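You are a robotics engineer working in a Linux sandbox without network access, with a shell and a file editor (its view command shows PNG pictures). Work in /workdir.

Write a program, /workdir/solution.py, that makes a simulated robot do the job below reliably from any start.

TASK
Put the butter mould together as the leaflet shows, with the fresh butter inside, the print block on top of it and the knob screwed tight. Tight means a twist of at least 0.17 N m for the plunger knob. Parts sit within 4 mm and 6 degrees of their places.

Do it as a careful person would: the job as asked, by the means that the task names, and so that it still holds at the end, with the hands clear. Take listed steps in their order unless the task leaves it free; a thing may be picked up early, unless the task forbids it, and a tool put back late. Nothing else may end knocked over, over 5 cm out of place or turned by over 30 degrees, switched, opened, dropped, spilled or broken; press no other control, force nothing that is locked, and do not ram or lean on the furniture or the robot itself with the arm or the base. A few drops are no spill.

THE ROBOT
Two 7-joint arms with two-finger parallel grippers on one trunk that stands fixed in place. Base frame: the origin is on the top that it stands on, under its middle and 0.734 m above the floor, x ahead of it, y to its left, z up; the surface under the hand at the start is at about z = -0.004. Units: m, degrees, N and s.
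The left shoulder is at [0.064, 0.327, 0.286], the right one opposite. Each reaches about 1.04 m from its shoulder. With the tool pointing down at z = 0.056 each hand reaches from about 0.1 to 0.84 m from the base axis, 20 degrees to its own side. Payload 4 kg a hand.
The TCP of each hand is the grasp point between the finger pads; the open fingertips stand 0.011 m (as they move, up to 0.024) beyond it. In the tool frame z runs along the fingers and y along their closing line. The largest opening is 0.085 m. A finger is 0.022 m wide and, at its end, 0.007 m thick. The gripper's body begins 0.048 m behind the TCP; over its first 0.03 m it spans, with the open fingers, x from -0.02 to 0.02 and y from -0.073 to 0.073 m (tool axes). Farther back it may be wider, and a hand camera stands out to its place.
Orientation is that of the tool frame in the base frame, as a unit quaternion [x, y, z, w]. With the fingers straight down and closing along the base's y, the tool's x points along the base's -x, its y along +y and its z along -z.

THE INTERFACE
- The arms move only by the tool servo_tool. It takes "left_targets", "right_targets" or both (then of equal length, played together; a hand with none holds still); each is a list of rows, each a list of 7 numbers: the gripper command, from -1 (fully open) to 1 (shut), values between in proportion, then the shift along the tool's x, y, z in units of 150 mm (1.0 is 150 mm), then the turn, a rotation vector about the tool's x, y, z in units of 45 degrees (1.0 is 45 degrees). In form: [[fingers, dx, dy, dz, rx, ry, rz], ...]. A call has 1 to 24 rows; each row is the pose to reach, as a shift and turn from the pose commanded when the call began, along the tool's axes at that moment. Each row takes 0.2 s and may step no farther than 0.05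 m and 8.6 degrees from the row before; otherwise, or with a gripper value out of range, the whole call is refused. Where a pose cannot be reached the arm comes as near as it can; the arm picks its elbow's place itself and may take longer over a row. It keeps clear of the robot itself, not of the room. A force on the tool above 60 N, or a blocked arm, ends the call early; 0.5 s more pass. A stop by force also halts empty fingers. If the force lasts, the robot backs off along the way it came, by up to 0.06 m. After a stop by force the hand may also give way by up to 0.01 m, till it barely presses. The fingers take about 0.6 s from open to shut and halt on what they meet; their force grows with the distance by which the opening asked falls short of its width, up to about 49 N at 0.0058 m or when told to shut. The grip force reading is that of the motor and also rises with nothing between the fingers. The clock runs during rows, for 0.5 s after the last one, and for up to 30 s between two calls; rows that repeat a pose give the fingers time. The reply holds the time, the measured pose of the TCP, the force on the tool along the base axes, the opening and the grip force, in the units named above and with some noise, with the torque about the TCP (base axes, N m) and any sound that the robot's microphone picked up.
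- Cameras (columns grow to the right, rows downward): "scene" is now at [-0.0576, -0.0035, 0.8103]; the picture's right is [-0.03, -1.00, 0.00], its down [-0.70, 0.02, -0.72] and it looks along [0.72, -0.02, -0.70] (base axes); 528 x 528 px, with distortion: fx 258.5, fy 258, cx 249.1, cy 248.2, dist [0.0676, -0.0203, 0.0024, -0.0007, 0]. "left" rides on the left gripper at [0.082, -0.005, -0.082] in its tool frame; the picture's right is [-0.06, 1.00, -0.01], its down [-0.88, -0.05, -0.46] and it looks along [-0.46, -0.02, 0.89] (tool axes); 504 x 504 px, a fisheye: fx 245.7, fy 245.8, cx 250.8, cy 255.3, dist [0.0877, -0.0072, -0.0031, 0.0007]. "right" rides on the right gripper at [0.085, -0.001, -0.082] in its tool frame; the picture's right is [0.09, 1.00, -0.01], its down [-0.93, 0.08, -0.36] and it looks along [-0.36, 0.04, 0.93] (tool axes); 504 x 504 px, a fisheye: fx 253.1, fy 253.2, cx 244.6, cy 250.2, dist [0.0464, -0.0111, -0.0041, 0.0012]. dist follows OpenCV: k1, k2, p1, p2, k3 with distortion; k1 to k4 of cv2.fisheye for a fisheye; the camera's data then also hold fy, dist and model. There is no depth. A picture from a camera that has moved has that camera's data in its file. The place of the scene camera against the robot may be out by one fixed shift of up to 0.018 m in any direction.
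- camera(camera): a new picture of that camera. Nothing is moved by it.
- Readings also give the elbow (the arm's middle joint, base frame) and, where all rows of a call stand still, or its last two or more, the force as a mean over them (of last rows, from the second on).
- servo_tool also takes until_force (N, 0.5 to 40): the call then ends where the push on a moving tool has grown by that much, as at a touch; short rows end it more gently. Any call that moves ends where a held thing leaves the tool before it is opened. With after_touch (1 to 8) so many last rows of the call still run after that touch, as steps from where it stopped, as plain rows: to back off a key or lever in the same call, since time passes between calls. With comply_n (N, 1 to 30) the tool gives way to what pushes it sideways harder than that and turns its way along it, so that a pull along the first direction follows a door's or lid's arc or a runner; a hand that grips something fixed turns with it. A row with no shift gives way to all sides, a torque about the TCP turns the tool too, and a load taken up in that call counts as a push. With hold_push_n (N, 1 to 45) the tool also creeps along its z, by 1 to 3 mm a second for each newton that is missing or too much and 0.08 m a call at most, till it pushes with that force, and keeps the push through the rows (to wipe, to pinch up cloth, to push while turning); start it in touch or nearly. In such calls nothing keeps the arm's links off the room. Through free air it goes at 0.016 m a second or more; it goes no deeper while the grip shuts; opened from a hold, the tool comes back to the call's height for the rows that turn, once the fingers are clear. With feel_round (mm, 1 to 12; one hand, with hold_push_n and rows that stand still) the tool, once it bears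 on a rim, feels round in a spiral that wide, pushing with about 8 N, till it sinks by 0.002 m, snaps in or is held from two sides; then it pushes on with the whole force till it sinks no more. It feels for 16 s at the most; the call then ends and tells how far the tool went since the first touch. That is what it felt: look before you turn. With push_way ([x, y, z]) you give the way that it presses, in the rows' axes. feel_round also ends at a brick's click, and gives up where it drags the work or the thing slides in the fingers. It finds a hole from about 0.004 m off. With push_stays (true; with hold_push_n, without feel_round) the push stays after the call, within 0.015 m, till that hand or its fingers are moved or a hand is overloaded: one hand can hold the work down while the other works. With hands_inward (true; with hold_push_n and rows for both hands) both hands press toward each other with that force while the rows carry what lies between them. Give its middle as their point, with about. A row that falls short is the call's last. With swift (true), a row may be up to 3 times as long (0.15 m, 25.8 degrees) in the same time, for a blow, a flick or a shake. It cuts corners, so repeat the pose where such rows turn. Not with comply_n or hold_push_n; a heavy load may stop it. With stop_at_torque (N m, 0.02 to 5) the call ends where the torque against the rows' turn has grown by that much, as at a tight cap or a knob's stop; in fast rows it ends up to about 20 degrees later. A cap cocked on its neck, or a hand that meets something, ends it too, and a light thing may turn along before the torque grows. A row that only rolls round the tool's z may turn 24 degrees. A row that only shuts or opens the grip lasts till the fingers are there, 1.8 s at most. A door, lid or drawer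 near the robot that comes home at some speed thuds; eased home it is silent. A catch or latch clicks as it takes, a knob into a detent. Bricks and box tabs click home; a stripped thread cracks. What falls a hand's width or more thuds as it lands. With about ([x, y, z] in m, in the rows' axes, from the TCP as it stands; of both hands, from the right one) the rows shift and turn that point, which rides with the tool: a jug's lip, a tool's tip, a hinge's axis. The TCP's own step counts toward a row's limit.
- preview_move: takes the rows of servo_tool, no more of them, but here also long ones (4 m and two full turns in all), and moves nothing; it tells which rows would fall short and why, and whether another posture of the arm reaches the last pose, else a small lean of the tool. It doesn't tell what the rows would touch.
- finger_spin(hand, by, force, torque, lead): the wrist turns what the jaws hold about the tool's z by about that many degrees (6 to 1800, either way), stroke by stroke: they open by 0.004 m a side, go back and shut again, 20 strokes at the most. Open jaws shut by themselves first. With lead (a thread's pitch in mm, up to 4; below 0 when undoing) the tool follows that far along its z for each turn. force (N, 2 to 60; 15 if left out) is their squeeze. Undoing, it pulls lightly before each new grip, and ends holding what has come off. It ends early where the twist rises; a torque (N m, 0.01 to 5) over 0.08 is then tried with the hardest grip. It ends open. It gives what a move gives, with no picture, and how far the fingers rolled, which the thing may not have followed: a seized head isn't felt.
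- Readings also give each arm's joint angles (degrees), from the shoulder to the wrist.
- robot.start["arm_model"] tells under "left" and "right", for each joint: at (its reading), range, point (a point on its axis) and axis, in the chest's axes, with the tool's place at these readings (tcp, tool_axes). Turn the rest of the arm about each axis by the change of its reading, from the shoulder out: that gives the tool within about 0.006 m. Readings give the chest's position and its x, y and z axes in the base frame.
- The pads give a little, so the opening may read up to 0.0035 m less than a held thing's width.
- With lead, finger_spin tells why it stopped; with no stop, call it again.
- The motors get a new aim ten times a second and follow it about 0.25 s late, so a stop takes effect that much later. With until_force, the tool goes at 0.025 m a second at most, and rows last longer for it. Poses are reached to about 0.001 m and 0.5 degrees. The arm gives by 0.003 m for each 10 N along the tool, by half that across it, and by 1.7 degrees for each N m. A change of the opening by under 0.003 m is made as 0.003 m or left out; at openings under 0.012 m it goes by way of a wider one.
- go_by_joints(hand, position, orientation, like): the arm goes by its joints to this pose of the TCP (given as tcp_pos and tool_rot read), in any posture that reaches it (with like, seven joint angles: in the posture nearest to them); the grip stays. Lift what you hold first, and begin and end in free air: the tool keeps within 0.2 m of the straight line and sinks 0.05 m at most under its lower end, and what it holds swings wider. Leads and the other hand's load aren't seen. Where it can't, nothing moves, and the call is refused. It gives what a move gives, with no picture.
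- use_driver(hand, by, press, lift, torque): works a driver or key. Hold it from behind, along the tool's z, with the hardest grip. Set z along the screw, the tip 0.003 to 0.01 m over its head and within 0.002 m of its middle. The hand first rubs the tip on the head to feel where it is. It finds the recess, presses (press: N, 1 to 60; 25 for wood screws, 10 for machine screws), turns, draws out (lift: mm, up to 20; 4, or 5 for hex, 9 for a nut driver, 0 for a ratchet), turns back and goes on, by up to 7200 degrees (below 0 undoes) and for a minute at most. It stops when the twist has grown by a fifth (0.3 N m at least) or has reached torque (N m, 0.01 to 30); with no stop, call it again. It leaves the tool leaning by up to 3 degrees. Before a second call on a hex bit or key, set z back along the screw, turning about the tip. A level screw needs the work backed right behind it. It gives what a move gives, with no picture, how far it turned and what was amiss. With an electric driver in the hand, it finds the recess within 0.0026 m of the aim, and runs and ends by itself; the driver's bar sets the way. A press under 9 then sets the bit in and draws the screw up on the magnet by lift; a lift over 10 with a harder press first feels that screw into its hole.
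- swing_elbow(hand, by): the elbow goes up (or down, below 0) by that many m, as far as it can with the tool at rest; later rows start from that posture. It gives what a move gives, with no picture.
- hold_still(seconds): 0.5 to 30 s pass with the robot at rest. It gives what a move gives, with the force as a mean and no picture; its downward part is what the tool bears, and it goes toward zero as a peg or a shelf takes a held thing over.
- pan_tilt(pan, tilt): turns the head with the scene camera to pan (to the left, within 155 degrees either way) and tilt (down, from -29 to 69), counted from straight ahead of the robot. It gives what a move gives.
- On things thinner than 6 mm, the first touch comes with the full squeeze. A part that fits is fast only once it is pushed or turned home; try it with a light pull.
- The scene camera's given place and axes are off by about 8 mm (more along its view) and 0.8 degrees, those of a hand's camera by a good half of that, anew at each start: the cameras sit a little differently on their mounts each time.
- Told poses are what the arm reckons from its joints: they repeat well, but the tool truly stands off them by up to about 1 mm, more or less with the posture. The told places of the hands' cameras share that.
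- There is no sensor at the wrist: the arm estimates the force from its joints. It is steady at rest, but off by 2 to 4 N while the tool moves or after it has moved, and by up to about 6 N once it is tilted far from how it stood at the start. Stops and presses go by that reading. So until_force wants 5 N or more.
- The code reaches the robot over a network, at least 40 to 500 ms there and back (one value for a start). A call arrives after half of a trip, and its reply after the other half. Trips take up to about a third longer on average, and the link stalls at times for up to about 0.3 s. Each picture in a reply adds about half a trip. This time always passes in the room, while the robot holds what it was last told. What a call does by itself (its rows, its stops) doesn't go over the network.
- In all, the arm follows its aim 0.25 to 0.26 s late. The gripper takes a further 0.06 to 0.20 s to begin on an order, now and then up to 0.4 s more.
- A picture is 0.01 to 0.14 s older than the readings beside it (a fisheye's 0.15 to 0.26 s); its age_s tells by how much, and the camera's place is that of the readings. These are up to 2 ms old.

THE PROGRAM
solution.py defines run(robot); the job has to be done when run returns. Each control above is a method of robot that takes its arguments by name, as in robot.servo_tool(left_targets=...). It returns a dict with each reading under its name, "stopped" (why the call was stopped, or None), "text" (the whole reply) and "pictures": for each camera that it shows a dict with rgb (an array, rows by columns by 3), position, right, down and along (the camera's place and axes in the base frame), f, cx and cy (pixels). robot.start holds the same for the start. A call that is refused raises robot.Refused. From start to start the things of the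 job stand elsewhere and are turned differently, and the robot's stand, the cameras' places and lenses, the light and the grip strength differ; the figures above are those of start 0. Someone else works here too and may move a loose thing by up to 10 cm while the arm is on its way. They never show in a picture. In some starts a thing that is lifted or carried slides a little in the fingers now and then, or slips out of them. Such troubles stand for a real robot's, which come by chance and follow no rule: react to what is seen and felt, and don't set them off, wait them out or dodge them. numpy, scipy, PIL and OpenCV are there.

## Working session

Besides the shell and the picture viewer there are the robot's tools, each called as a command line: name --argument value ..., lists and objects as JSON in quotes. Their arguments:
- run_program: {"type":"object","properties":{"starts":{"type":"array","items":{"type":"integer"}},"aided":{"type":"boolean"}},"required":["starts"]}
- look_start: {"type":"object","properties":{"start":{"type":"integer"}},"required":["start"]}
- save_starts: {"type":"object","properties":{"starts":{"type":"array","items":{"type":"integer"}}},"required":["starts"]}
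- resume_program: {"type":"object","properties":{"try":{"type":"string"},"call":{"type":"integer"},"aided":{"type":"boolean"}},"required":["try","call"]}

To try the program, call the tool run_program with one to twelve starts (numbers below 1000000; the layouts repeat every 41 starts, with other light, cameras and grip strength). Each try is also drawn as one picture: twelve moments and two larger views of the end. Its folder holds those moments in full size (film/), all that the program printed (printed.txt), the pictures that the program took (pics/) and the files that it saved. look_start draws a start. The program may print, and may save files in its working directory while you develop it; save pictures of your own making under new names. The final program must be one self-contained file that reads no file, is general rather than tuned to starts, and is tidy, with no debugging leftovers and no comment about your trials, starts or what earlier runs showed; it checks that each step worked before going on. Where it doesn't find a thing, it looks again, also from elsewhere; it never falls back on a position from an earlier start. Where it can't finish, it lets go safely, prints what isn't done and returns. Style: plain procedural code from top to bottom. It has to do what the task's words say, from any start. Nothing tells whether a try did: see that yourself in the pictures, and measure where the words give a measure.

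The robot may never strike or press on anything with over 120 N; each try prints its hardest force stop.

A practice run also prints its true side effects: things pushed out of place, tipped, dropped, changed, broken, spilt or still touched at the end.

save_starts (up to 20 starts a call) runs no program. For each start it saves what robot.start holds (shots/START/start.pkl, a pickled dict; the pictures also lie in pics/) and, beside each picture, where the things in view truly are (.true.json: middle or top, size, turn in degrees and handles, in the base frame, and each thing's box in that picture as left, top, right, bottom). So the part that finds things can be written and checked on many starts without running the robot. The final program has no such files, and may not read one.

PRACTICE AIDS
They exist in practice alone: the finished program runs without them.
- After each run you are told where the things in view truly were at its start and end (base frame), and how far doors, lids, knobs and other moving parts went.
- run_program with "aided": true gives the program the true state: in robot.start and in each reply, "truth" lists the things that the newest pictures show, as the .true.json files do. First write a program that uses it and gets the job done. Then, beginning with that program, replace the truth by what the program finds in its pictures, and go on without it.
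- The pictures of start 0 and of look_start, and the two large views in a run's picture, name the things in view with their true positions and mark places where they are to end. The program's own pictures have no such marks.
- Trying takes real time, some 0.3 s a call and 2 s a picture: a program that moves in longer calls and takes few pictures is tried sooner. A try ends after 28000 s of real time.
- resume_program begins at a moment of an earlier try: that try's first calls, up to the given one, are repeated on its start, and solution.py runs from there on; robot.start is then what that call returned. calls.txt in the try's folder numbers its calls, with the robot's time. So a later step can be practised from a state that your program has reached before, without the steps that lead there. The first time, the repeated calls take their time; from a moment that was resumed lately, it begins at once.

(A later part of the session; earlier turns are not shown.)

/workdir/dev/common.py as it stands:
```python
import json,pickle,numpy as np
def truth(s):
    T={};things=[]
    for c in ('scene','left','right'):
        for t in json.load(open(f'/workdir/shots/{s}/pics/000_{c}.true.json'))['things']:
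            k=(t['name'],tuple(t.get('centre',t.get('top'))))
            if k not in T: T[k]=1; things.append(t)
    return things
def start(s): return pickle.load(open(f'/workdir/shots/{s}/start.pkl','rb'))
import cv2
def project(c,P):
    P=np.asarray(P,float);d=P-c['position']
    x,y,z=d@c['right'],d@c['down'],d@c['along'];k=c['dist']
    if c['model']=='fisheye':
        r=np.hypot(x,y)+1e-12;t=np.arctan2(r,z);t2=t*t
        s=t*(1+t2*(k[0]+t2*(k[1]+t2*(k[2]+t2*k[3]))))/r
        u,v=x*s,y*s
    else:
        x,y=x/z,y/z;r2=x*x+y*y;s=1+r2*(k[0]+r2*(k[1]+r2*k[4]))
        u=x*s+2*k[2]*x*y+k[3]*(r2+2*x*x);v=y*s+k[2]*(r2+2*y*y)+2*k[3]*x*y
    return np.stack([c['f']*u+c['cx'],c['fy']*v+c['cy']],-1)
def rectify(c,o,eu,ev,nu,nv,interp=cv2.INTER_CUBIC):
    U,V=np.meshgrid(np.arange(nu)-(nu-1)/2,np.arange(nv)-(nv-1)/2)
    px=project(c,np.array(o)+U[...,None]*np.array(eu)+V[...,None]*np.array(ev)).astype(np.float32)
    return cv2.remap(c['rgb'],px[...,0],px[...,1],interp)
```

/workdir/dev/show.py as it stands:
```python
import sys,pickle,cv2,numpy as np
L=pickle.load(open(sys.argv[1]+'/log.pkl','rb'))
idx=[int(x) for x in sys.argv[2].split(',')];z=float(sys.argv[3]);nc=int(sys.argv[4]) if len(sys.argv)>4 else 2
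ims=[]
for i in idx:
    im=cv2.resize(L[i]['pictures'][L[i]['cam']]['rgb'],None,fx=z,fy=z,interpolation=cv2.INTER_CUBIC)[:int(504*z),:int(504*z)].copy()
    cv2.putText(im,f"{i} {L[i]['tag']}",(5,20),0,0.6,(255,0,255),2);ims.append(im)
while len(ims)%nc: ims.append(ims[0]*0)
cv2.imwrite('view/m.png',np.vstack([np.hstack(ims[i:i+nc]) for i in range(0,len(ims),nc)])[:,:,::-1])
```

run_program --starts '[0]' --aided true

```text
start 0: the program ran to its end; ended at 55 s after 36 calls; force stops 0; side effects: none; picture: runs/004_start0/film.png
truly, at the start (base frame, m): mould base middle [0.431, 0.012, 0.023], turned 85.0 degrees; long mould side middle [0.367, -0.251, 0.041], turned 85.0 degrees; short mould end middle [0.477, -0.192, 0.035], turned -95.0 degrees; yoke middle [0.574, -0.121, 0.023], turned 168.0 degrees; long mould side middle [0.416, 0.283, 0.041], turned 85.0 degrees; short mould end middle [0.513, 0.204, 0.035], turned -95.0 degrees; yoke middle [0.501, 0.368, 0.023], turned -82.0 degrees; block of fresh butter middle [0.591, -0.24, 0.028], turned 132.0 degrees; print block middle [0.618, 0.076, 0.028], turned 173.0 degrees; plunger knob middle [0.638, 0.212, 0.026], turned -149.0 degrees; black work board middle [0.49, 0.007, 0.008], turned 85.0 degrees; butter mould leaflet middle [0.179, 0.009, 0.129], turned 81.0 degrees
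truly, at the end (base frame, m): mould base middle [0.431, 0.012, 0.023], turned 85.0 degrees; long mould side middle [0.367, -0.251, 0.041], turned 85.0 degrees; short mould end middle [0.477, -0.192, 0.035], turned -95.0 degrees; yoke middle [0.574, -0.121, 0.023], turned 168.0 degrees; long mould side middle [0.416, 0.283, 0.041], turned 85.0 degrees; short mould end middle [0.513, 0.204, 0.035], turned -95.0 degrees; yoke middle [0.501, 0.368, 0.023], turned -82.0 degrees; block of fresh butter middle [0.591, -0.24, 0.028], turned 132.0 degrees; print block middle [0.618, 0.076, 0.028], turned 173.0 degrees; plunger knob middle [0.638, 0.212, 0.026], turned -149.0 degrees; black work board middle [0.49, 0.007, 0.008], turned 85.0 degrees
51 gf=0.0 stop=None [-3.6, 40.2, -27.6, 98.1, 10.9, 62.3, 148.0]
side t=7.5 p=[0.4217, -0.3061, 0.1051] F=[-0.3, 0.1, 1.7] T=[-0.12, -0.3, -0.06] w=0.0851 gf=0.0 stop=None [-15.2, 38.3, -25.6, 101.2, 12.8, 61.9, 159.5]
  !! None [ 0.01605173 -0.01017039 -0.00703074]
side t=10.4 p=[0.3491, -0.2582, 0.139] F=[1.4, -2.7, -0.4] T=[0.33, 0.03, 0.24] w=0.0851 gf=0.0 stop=None [9.1, 6.9, -16.5, 145.0, 52.9, 15.6, 99.9]
end t=13.2 p=[0.5317, -0.1955, 0.1052] F=[0.9, 0.1, 0.6] T=[0.0, -0.1, -0.16] w=0.0851 gf=0.1 stop=None [-5.4, 54.1, -36.9, 72.6, 21.2, 78.1, 144.7]
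yoke t=15.1 p=[0.6271, -0.1315, 0.1047] F=[0.1, -0.8, 1.0] T=[-0.06, -0.09, -0.07] w=0.0851 gf=0.0 stop=None [6.3, 67.7, -33.6, 37.6, 20.2, 94.7, 142.4]
yoke t=18.1 p=[0.5156, -0.1083, 0.1377] F=[-0.9, -1.9, -2.0] T=[0.11, -0.37, 0.16] w=0.0851 gf=0.2 stop=None [50.2, 29.5, 10.8, 117.0, 63.4, 25.0, 69.6]
butter t=20.9 p=[0.61, -0.2608, 0.1171] F=[0.6, 0.1, 1.5] T=[-0.01, -0.02, -0.05] w=0.0851 gf=0.1 stop=None [-1.7, 44.6, -16.0, 78.1, 13.0, 59.3, 115.8]
end t=23.5 p=[0.4792, -0.1583, 0.1406] F=[0.8, -2.0, -0.4] T=[0.17, 0.04, -0.02] w=0.0851 gf=0.1 stop=None [47.4, 43.6, 17.9, 83.6, 12.3, 73.2, 47.1]
side t=26.4 p=[0.3697, -0.2236, 0.1662] F=[1.4, -0.7, 0.7] T=[0.05, 0.03, -0.02] w=0.0851 gf=0.1 stop=None [47.2, 22.3, 18.1, 112.6, 11.5, 58.2, 48.5]
side t=30.8 p=[0.4007, -0.2536, 0.1459] F=[1.3, -0.4, -0.4] T=[-0.18, 0.06, -0.28] w=0.0851 gf=0.1 stop=None [27.6, 41.0, 33.0, 93.1, -21.0, 83.6, 8.1]
side t=37.7 p=[0.4452, 0.2805, 0.1306] F=[-1.2, -0.3, -0.4] T=[0.23, -0.15, -0.13] w=0.0851 gf=0.1 stop=None [137.1, -60.6, 90.0, 114.1, 62.8, 78.4, 116.5]
  !! None [-0.02411817  0.007       0.0026    ]
knob t=41.0 p=[0.6688, 0.219, 0.1076] F=[1.0, 0.2, 0.3] T=[0.16, 0.05, -0.1] w=0.0851 gf=0.1 stop=None [175.4, -80.1, 94.7, 29.3, 73.9, 111.0, 153.8]
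knob t=44.1 p=[0.5868, 0.2126, 0.1244] F=[-2.1, -0.4, -1.5] T=[-0.03, -0.47, -0.01] w=0.0851 gf=0.1 stop=None [149.6, -69.6, 94.6, 126.2, 116.7, 79.9, 77.4]
  !! None [-0.02400882  0.03929284  0.005     ]
print t=46.7 p=[0.6485, 0.1086, 0.11] F=[-0.8, 0.3, -0.2] T=[0.05, -0.12, -0.16] w=0.0851 gf=0.1 stop=None [175.2, -76.0, 95.1, 56.5, 74.3, 95.3, 133.6]
print t=49.3 p=[0.566, 0.0825, 0.1261] F=[0.6, -2.0, -1.9] T=[0.25, -0.1, 0.17] w=0.0851 gf=0.1 stop=None [168.2, -65.9, 100.0, 120.0, 114.0, 78.8, 72.7]
print t=54.3 p=[0.6247, 0.1269, 0.1252] F=[0.1, 1.2, -2.3] T=[-0.04, 0.11, -0.16] w=0.0851 gf=0.0 stop=None [165.1, -54.6, 153.4, 74.0, 159.1, -59.9, 106.8]
```

View /workdir/view/m.png

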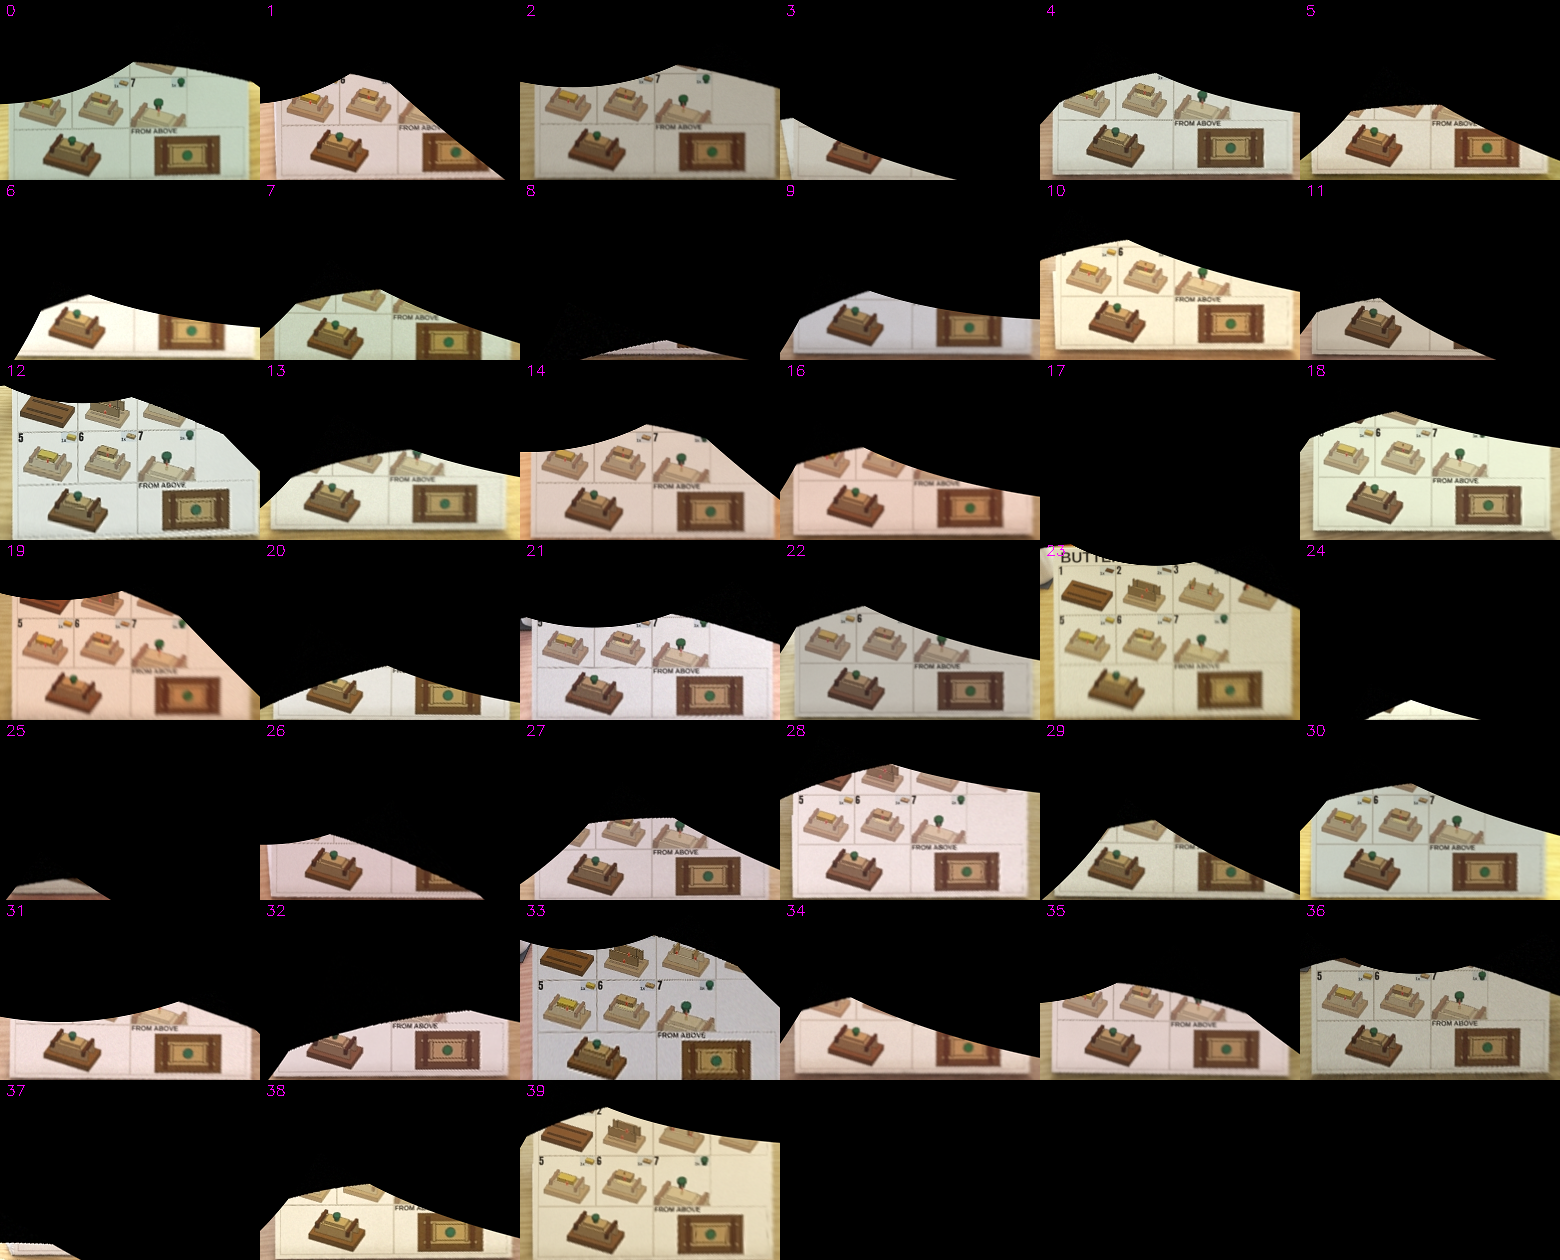

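```bash
cd /workdir; python3 dev/show.py runs/004_start0 0,1,2,3,4,8,9,10,11 1.2 3; cp view/m.png view/a.png;  python3 dev/show.py runs/004_start0 5,6,7,12,13,14,15,16 1.2 3
```

```text
(no output)
```

View /workdir/view/a.png

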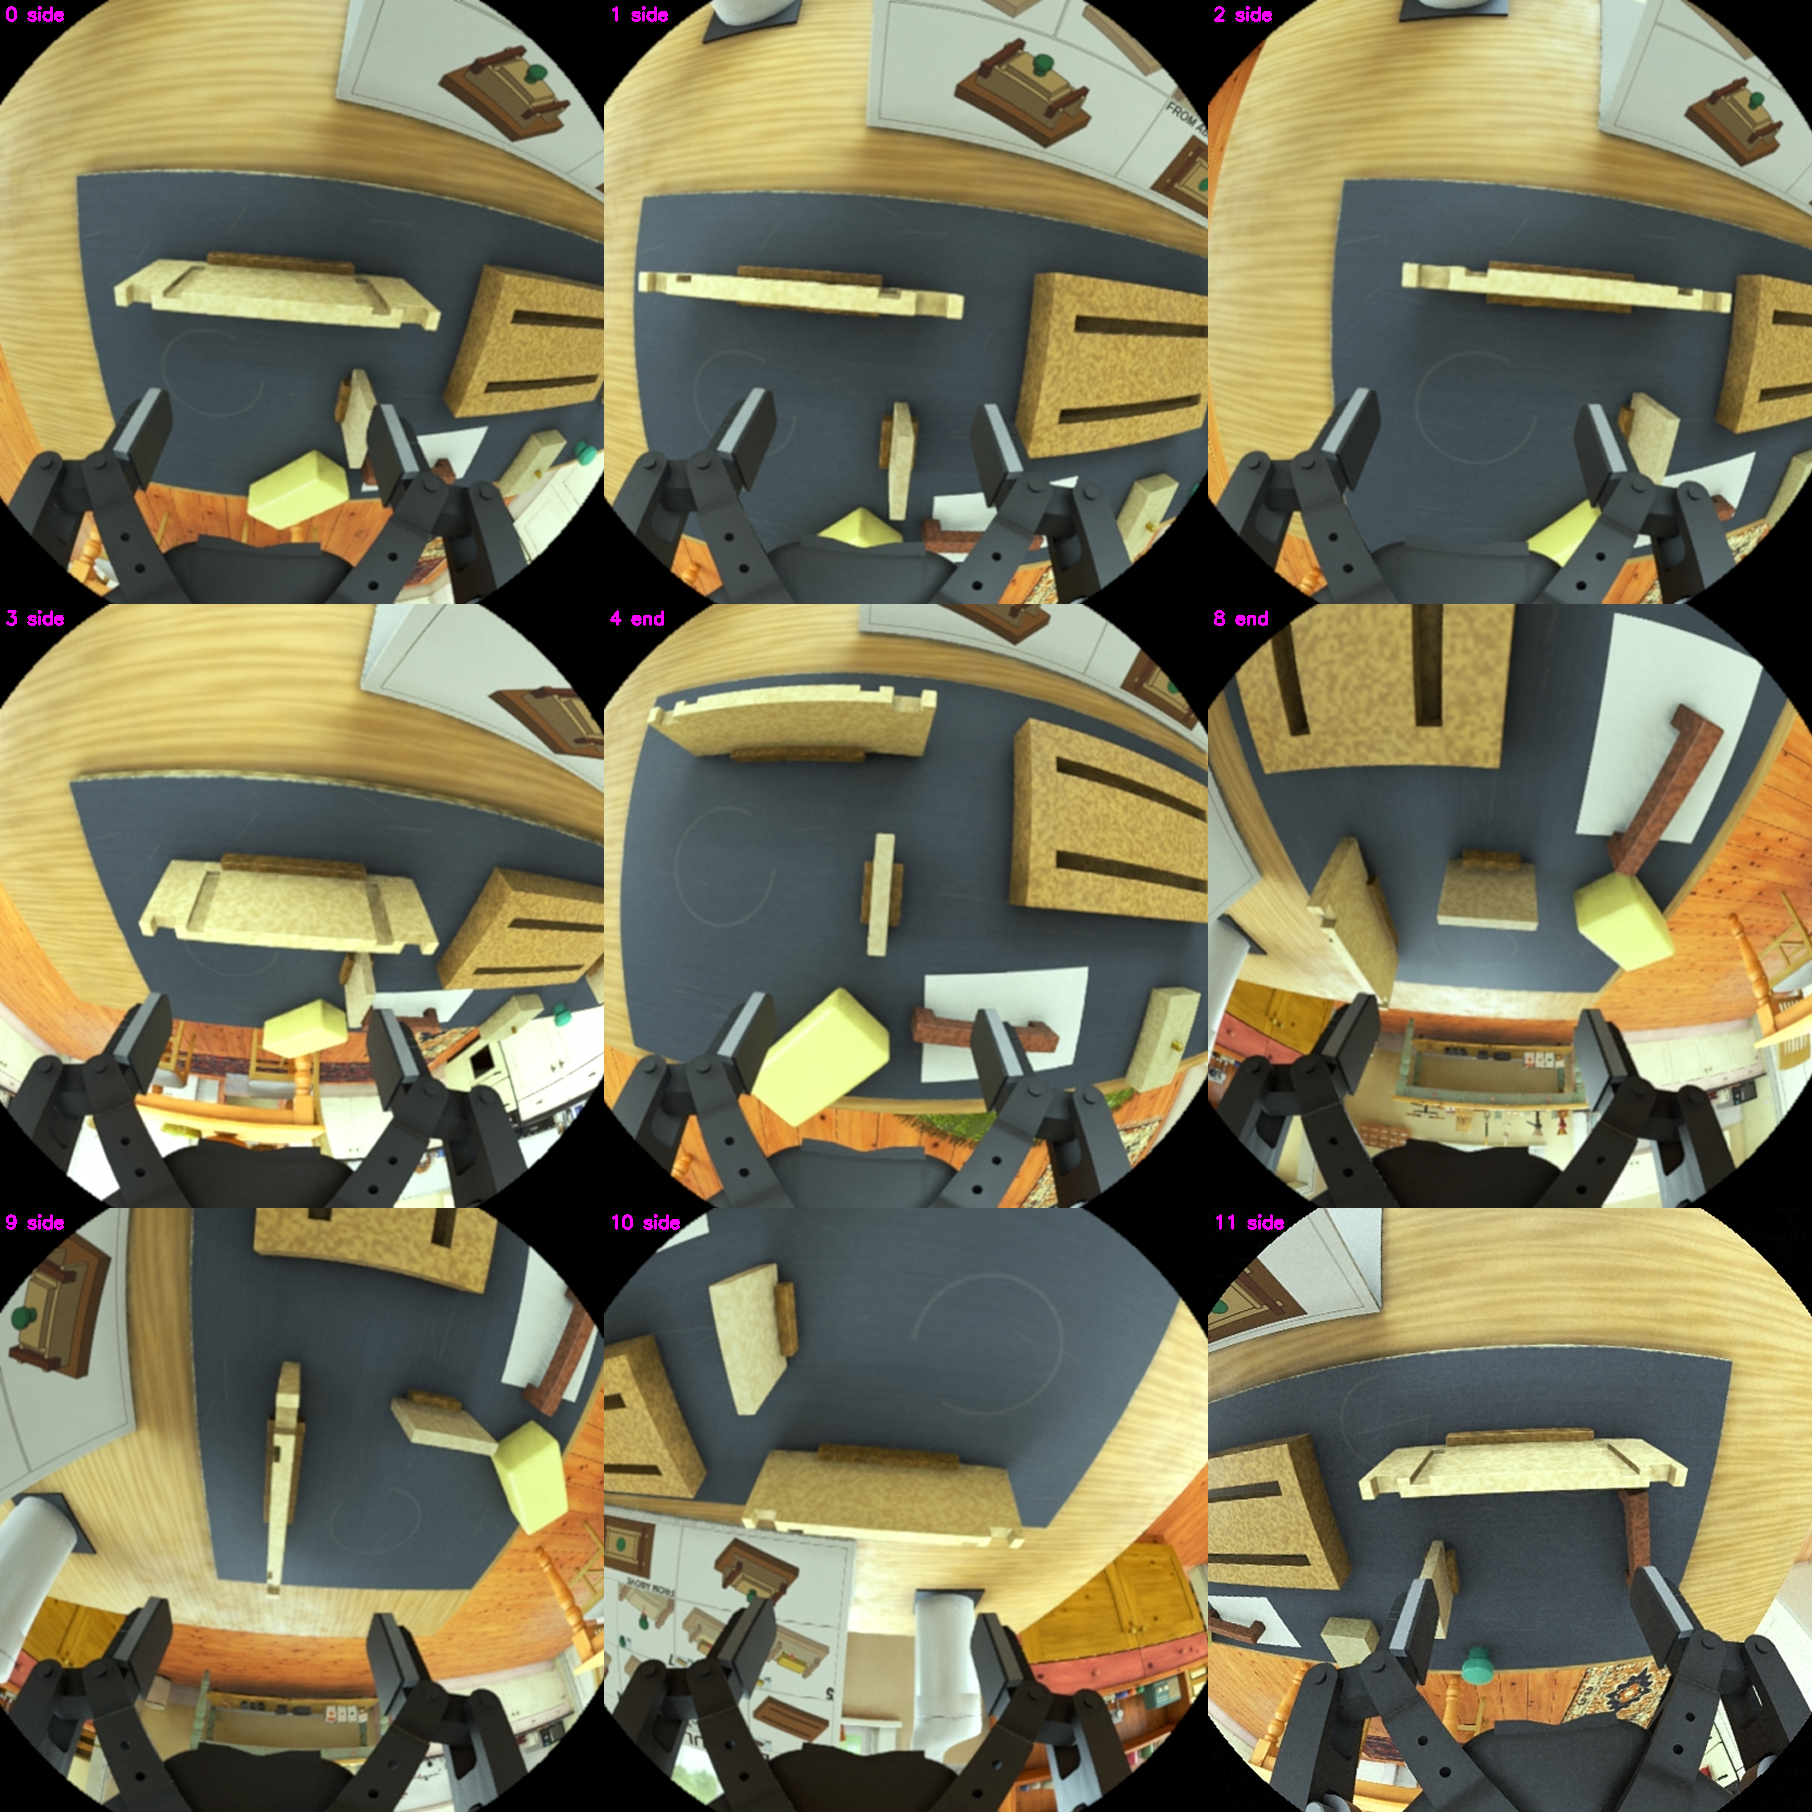

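View /workdir/view/m.png

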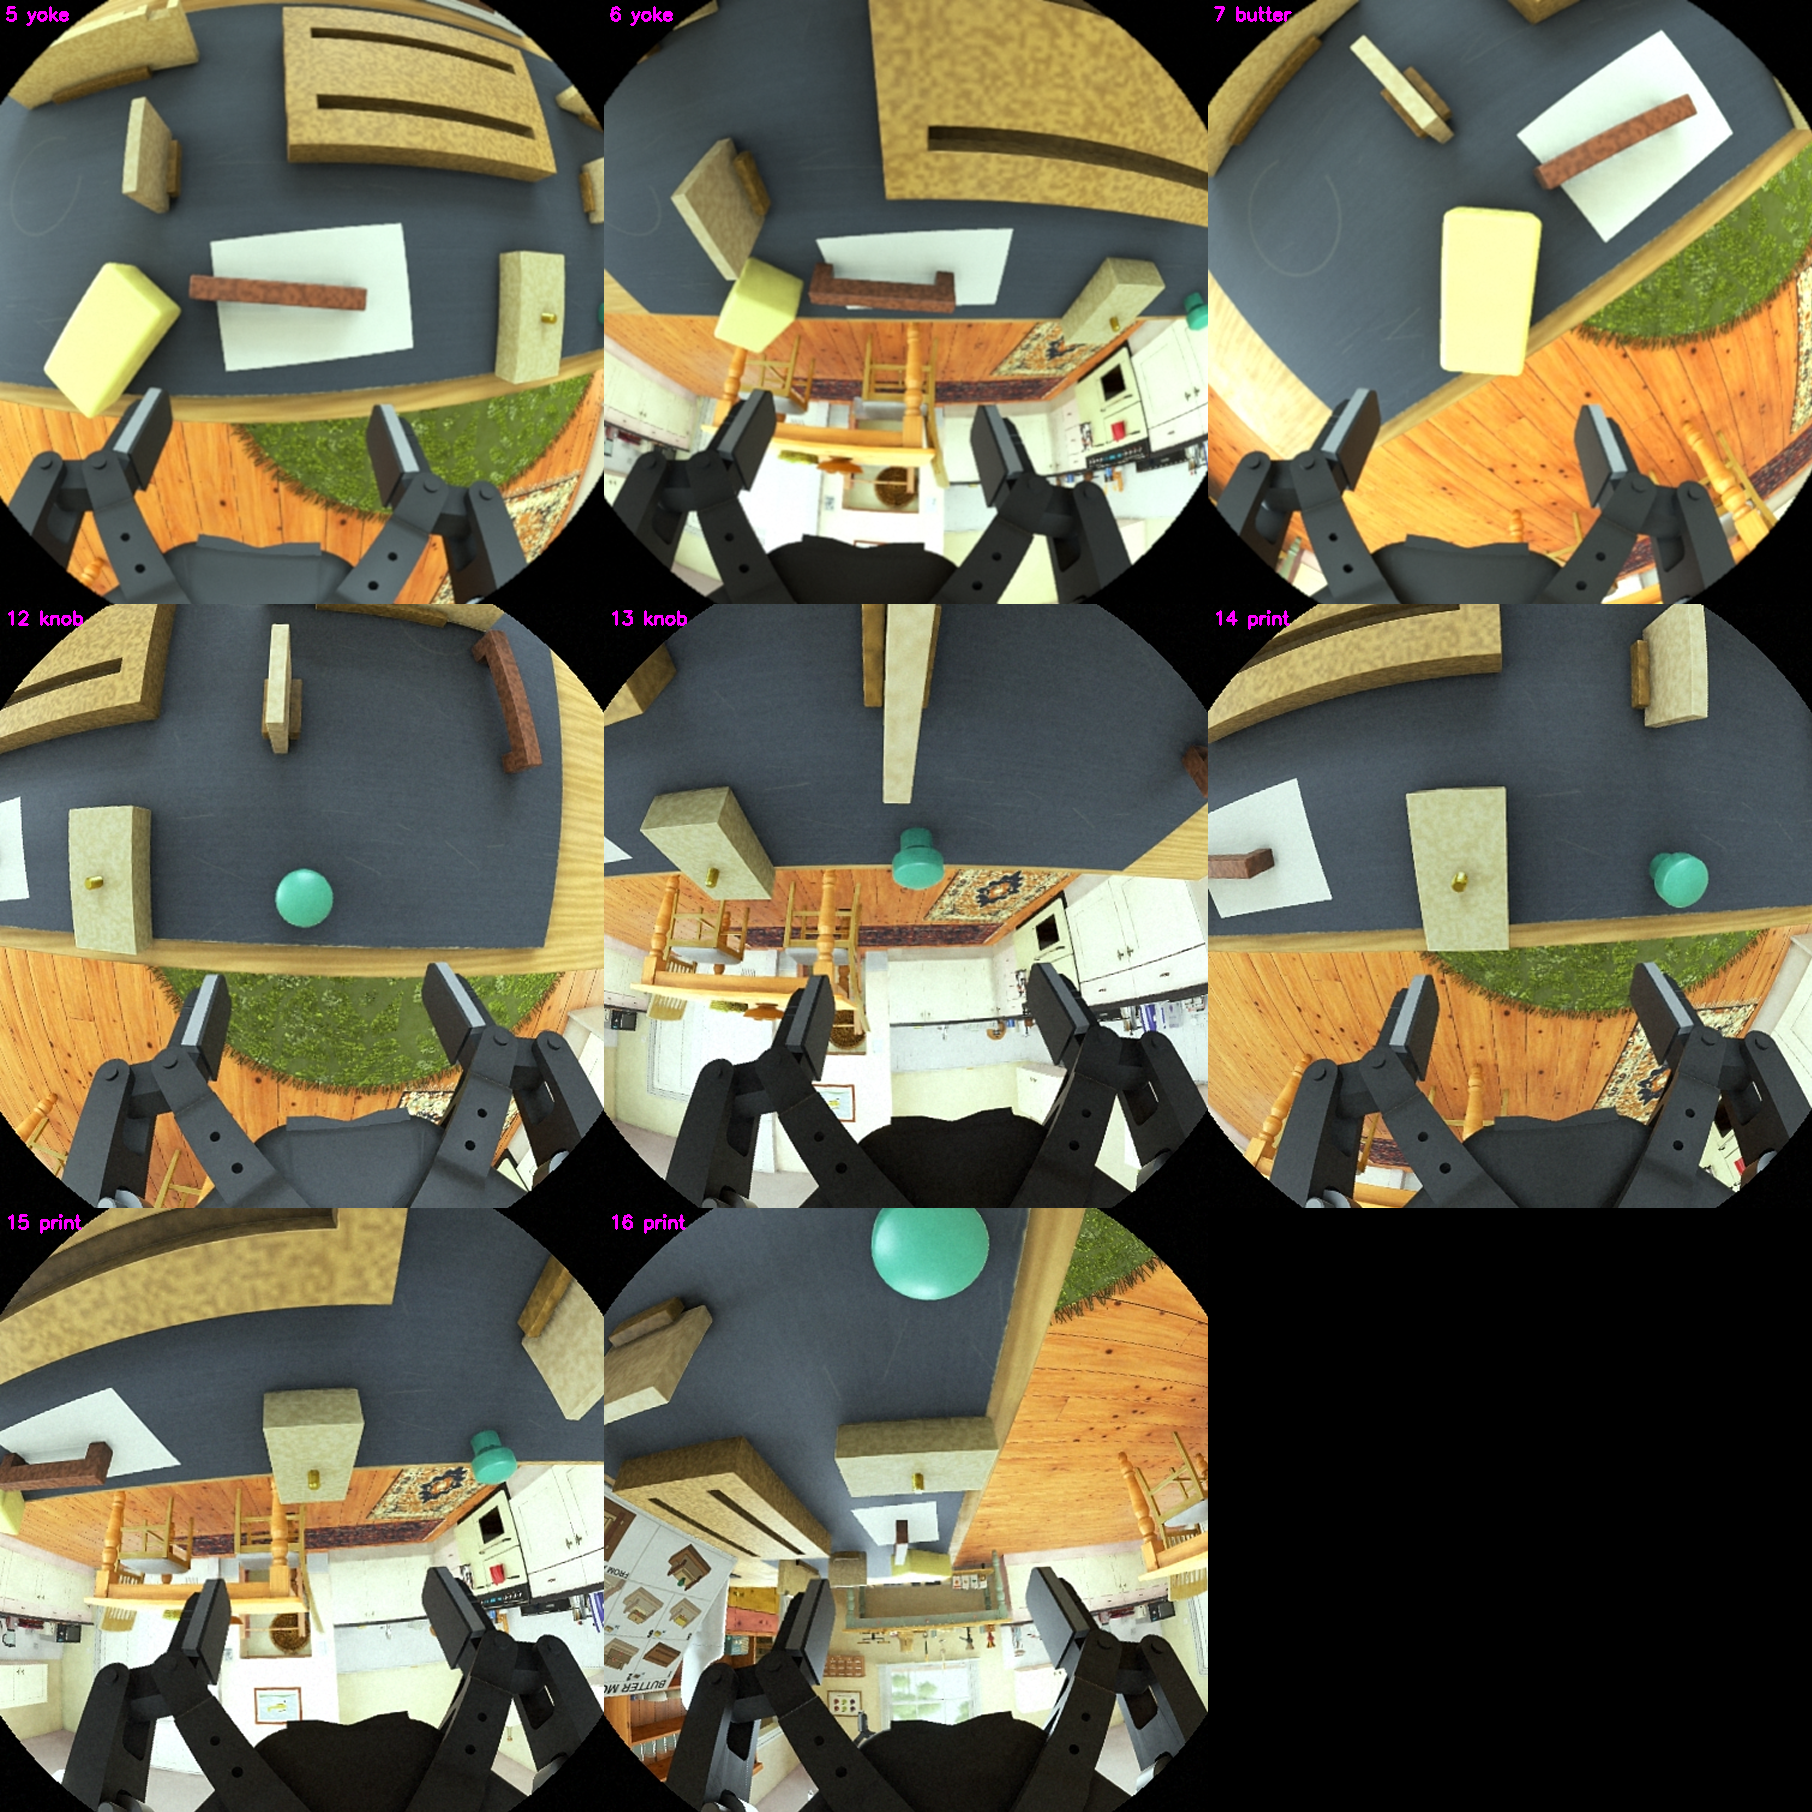

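```bash
cd /workdir; cat > dev/kin0.py <<'E'
import sys; sys.path.insert(0,'dev')
from common import *
from scipy.spatial.transform import Rotation as Rot
np.set_printoptions(precision=4,suppress=True,linewidth=150)
for s in range(0,40,3):
    d=start(s);print(s,d['left_joint angles'],d['right_joint angles'],d['chest position'])
for s in range(0,40,4):
    d=start(s);o=''
    for h in('left','right'):
        c=d['pictures'][h];R=Rot.from_quat(d[h+'_tool_rot']).as_matrix()
        o+=f"{R.T@(c['position']-d[h+'_tcp_pos'])} {np.round(R.T@c['along'],2)} {c['f']} {c['rgb'].shape[0]} {c['model']} | "
    print(o,d['pictures']['scene']['f'],d['pictures']['scene']['rgb'].shape)
d=start(0)
for h in('left','right'):
    m=d['arm_model'][h];P=np.array(m['point']+[m['tcp']]);A=np.array(m['axis']);T=np.array(m['tool_axes']).T
    for i in range(7):
        R=Rot.from_rotvec(-A[i]*np.radians(m['at'][i])).as_matrix()
        P[i+1:]=(P[i+1:]-P[i])@R.T+P[i];A[i+1:]=A[i+1:]@R.T;T=R@T
    print(h);print(np.hstack([P[:7],A]));print(P[7]);print(T)
E
python3 dev/kin0.py
```

```text
0 [123.8, -44.5, 72.1, 92.6, 42.7, 100.5, 131.5] [6.7, 21.3, -31.8, 83.6, 11.3, 78.2, 140.9] [-0.0, 0.0003, 0.2858]
3 [-18.9, 26.2, -47.3, 86.8, 19.6, 75.5, 149.6] [-12.0, 21.1, -47.7, 96.7, 16.5, 69.5, 140.4] [-0.0001, -0.0, 0.2857]
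6 [-1.8, 14.8, -33.4, 83.4, 8.1, 84.1, 148.5] [-4.8, 22.0, -41.7, 94.6, 15.5, 69.3, 139.7] [0.0001, 0.0, 0.2858]
9 [-42.8, 18.0, -77.8, 90.0, 17.8, 86.1, 144.3] [0.2, 21.6, -35.8, 94.0, 13.3, 68.8, 141.1] [0.0001, 0.0, 0.2858]
12 [-6.9, 18.6, -44.1, 84.5, 13.0, 82.0, 142.5] [-23.7, 17.2, -58.0, 90.5, 14.7, 80.4, 144.5] [0.0002, -0.0001, 0.2859]
15 [-61.9, 22.9, -12.7, 80.4, 5.0, 77.3, -131.0] [-1.6, 19.5, -39.7, 83.3, 12.5, 81.6, 141.7] [0.0001, -0.0001, 0.2858]
18 [31.1, 27.1, 55.4, 88.0, -22.7, 76.8, -153.4] [23.3, 11.2, -18.2, 85.9, 3.6, 83.5, 138.5] [0.0001, 0.0001, 0.2859]
21 [-6.6, 13.5, -36.3, 86.9, 8.0, 82.2, 150.1] [-3.0, 19.5, -38.9, 89.6, 12.5, 75.4, 142.4] [0.0002, -0.0, 0.2858]
24 [-32.2, 31.0, -64.4, 92.3, 28.7, 75.2, 143.4] [-17.3, 30.6, -52.2, 84.5, 24.4, 76.8, 143.5] [-0.0, 0.0001, 0.2859]
27 [-33.6, 23.7, -59.0, 88.4, 20.5, 79.6, 152.9] [-1.4, 22.6, -42.1, 86.6, 15.4, 76.6, 137.9] [0.0001, 0.0001, 0.2859]
30 [-4.9, 17.8, -37.0, 94.7, 11.1, 71.3, 145.6] [1.2, 21.0, -38.8, 81.6, 13.1, 81.9, 140.0] [0.0001, -0.0, 0.286]
33 [23.8, 16.7, 40.2, 100.6, -11.7, 66.9, -160.1] [30.8, 15.0, -13.7, 84.1, 3.5, 81.3, 135.4] [0.0001, 0.0002, 0.2857]
36 [-50.0, 38.3, -95.7, 87.1, 38.3, 95.8, 137.3] [42.7, 19.2, -1.3, 88.9, 0.4, 71.9, 135.9] [0.0002, -0.0, 0.286]
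39 [-16.6, 10.7, -38.9, 100.8, 7.1, 70.8, 155.8] [21.0, 10.1, -19.5, 86.4, 3.3, 84.1, 139.5] [-0.0001, 0.0001, 0.2859]
[ 0.0809 -0.0055 -0.083 ] [-0.46 -0.02  0.89] 245.7 504 fisheye | [ 0.0849 -0.0001 -0.0826] [-0.36  0.04  0.93] 253.1 504 fisheye |  258.5 (528, 528, 3)
[ 0.0831  0.0002 -0.0802] [-0.39 -0.06  0.92] 261.5 504 fisheye | [ 0.0824 -0.0052 -0.077 ] [-0.36  0.    0.93] 244.3 504 fisheye |  209.8 (528, 528, 3)
[ 0.0729  0.0006 -0.0764] [-0.45  0.02  0.89] 261.5 504 fisheye | [ 0.0799  0.0073 -0.0763] [-0.43  0.05  0.9 ] 237.9 504 fisheye |  253.7 (528, 528, 3)
[ 0.0787 -0.0022 -0.081 ] [-0.44  0.05  0.9 ] 248.8 504 fisheye | [ 0.0771  0.0071 -0.08  ] [-0.44  0.01  0.9 ] 258.2 504 fisheye |  233.4 (528, 528, 3)
[ 0.0807  0.0003 -0.077 ] [-0.44  0.02  0.9 ] 250.8 504 fisheye | [ 0.0839  0.0042 -0.0822] [-0.39 -0.01  0.92] 261.6 504 fisheye |  248.4 (528, 528, 3)
[ 0.0815  0.0037 -0.0808] [-0.5   0.07  0.86] 253.9 504 fisheye | [ 0.082  -0.0001 -0.0809] [-0.35 -0.06  0.93] 236.9 504 fisheye |  254.8 (528, 528, 3)
[ 0.0808  0.0041 -0.0817] [-0.48  0.02  0.88] 252.6 504 fisheye | [ 0.0775  0.002  -0.0808] [-0.45 -0.01  0.89] 247.5 504 fisheye |  217.8 (528, 528, 3)
[ 0.0837 -0.0028 -0.081 ] [-0.49  0.02  0.87] 244.7 504 fisheye | [ 0.0775  0.0034 -0.0774] [-0.42  0.06  0.9 ] 231.6 504 fisheye |  204.6 (528, 528, 3)
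[ 0.0803  0.     -0.0826] [-0.45 -0.03  0.89] 265.1 504 fisheye | [ 0.0805 -0.005  -0.0832] [-0.46  0.05  0.89] 243.2 504 fisheye |  190.6 (528, 528, 3)
[ 0.0813 -0.0041 -0.0791] [-0.42 -0.05  0.91] 238.1 504 fisheye | [ 0.0841  0.0061 -0.079 ] [-0.43  0.07  0.9 ] 250.9 504 fisheye |  235.7 (528, 528, 3)
left
[[ 0.06    0.33   -0.1283  0.      0.     -1.    ]
 [ 0.06    0.3354 -0.      0.0001  1.      0.    ]
 [ 0.0601  0.3418  0.2104  0.0001 -0.      1.    ]
 [ 0.06    0.3354  0.4208  0.0002  1.      0.    ]
 [ 0.06    0.329   0.6292  0.0001 -0.      1.    ]
 [ 0.0601  0.3289  0.7352  0.0002  1.     -0.    ]
 [ 0.0602  0.3287  0.9027  0.0001  0.0001  1.    ]]
[0.0602 0.3287 1.0447]
[[-1.     -0.0002  0.0001]
 [ 0.0002 -1.      0.0001]
 [ 0.0001  0.0001  1.    ]]
right
[[ 0.06   -0.33   -0.1283  0.      0.      1.    ]
 [ 0.06   -0.3353  0.      0.      1.      0.    ]
 [ 0.06   -0.3417  0.2104  0.      0.     -1.0001]
 [ 0.0599 -0.3354  0.4209  0.0001  1.     -0.0001]
 [ 0.0599 -0.329   0.6293  0.0001 -0.     -1.    ]
 [ 0.0599 -0.3288  0.7352  0.      1.     -0.    ]
 [ 0.0598 -0.3286  0.9027  0.0001 -0.0001 -1.    ]]
[ 0.0598 -0.3287  1.0447]
[[-1.      0.     -0.0001]
 [-0.     -1.      0.0001]
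 [-0.0001  0.0001  1.    ]]
```

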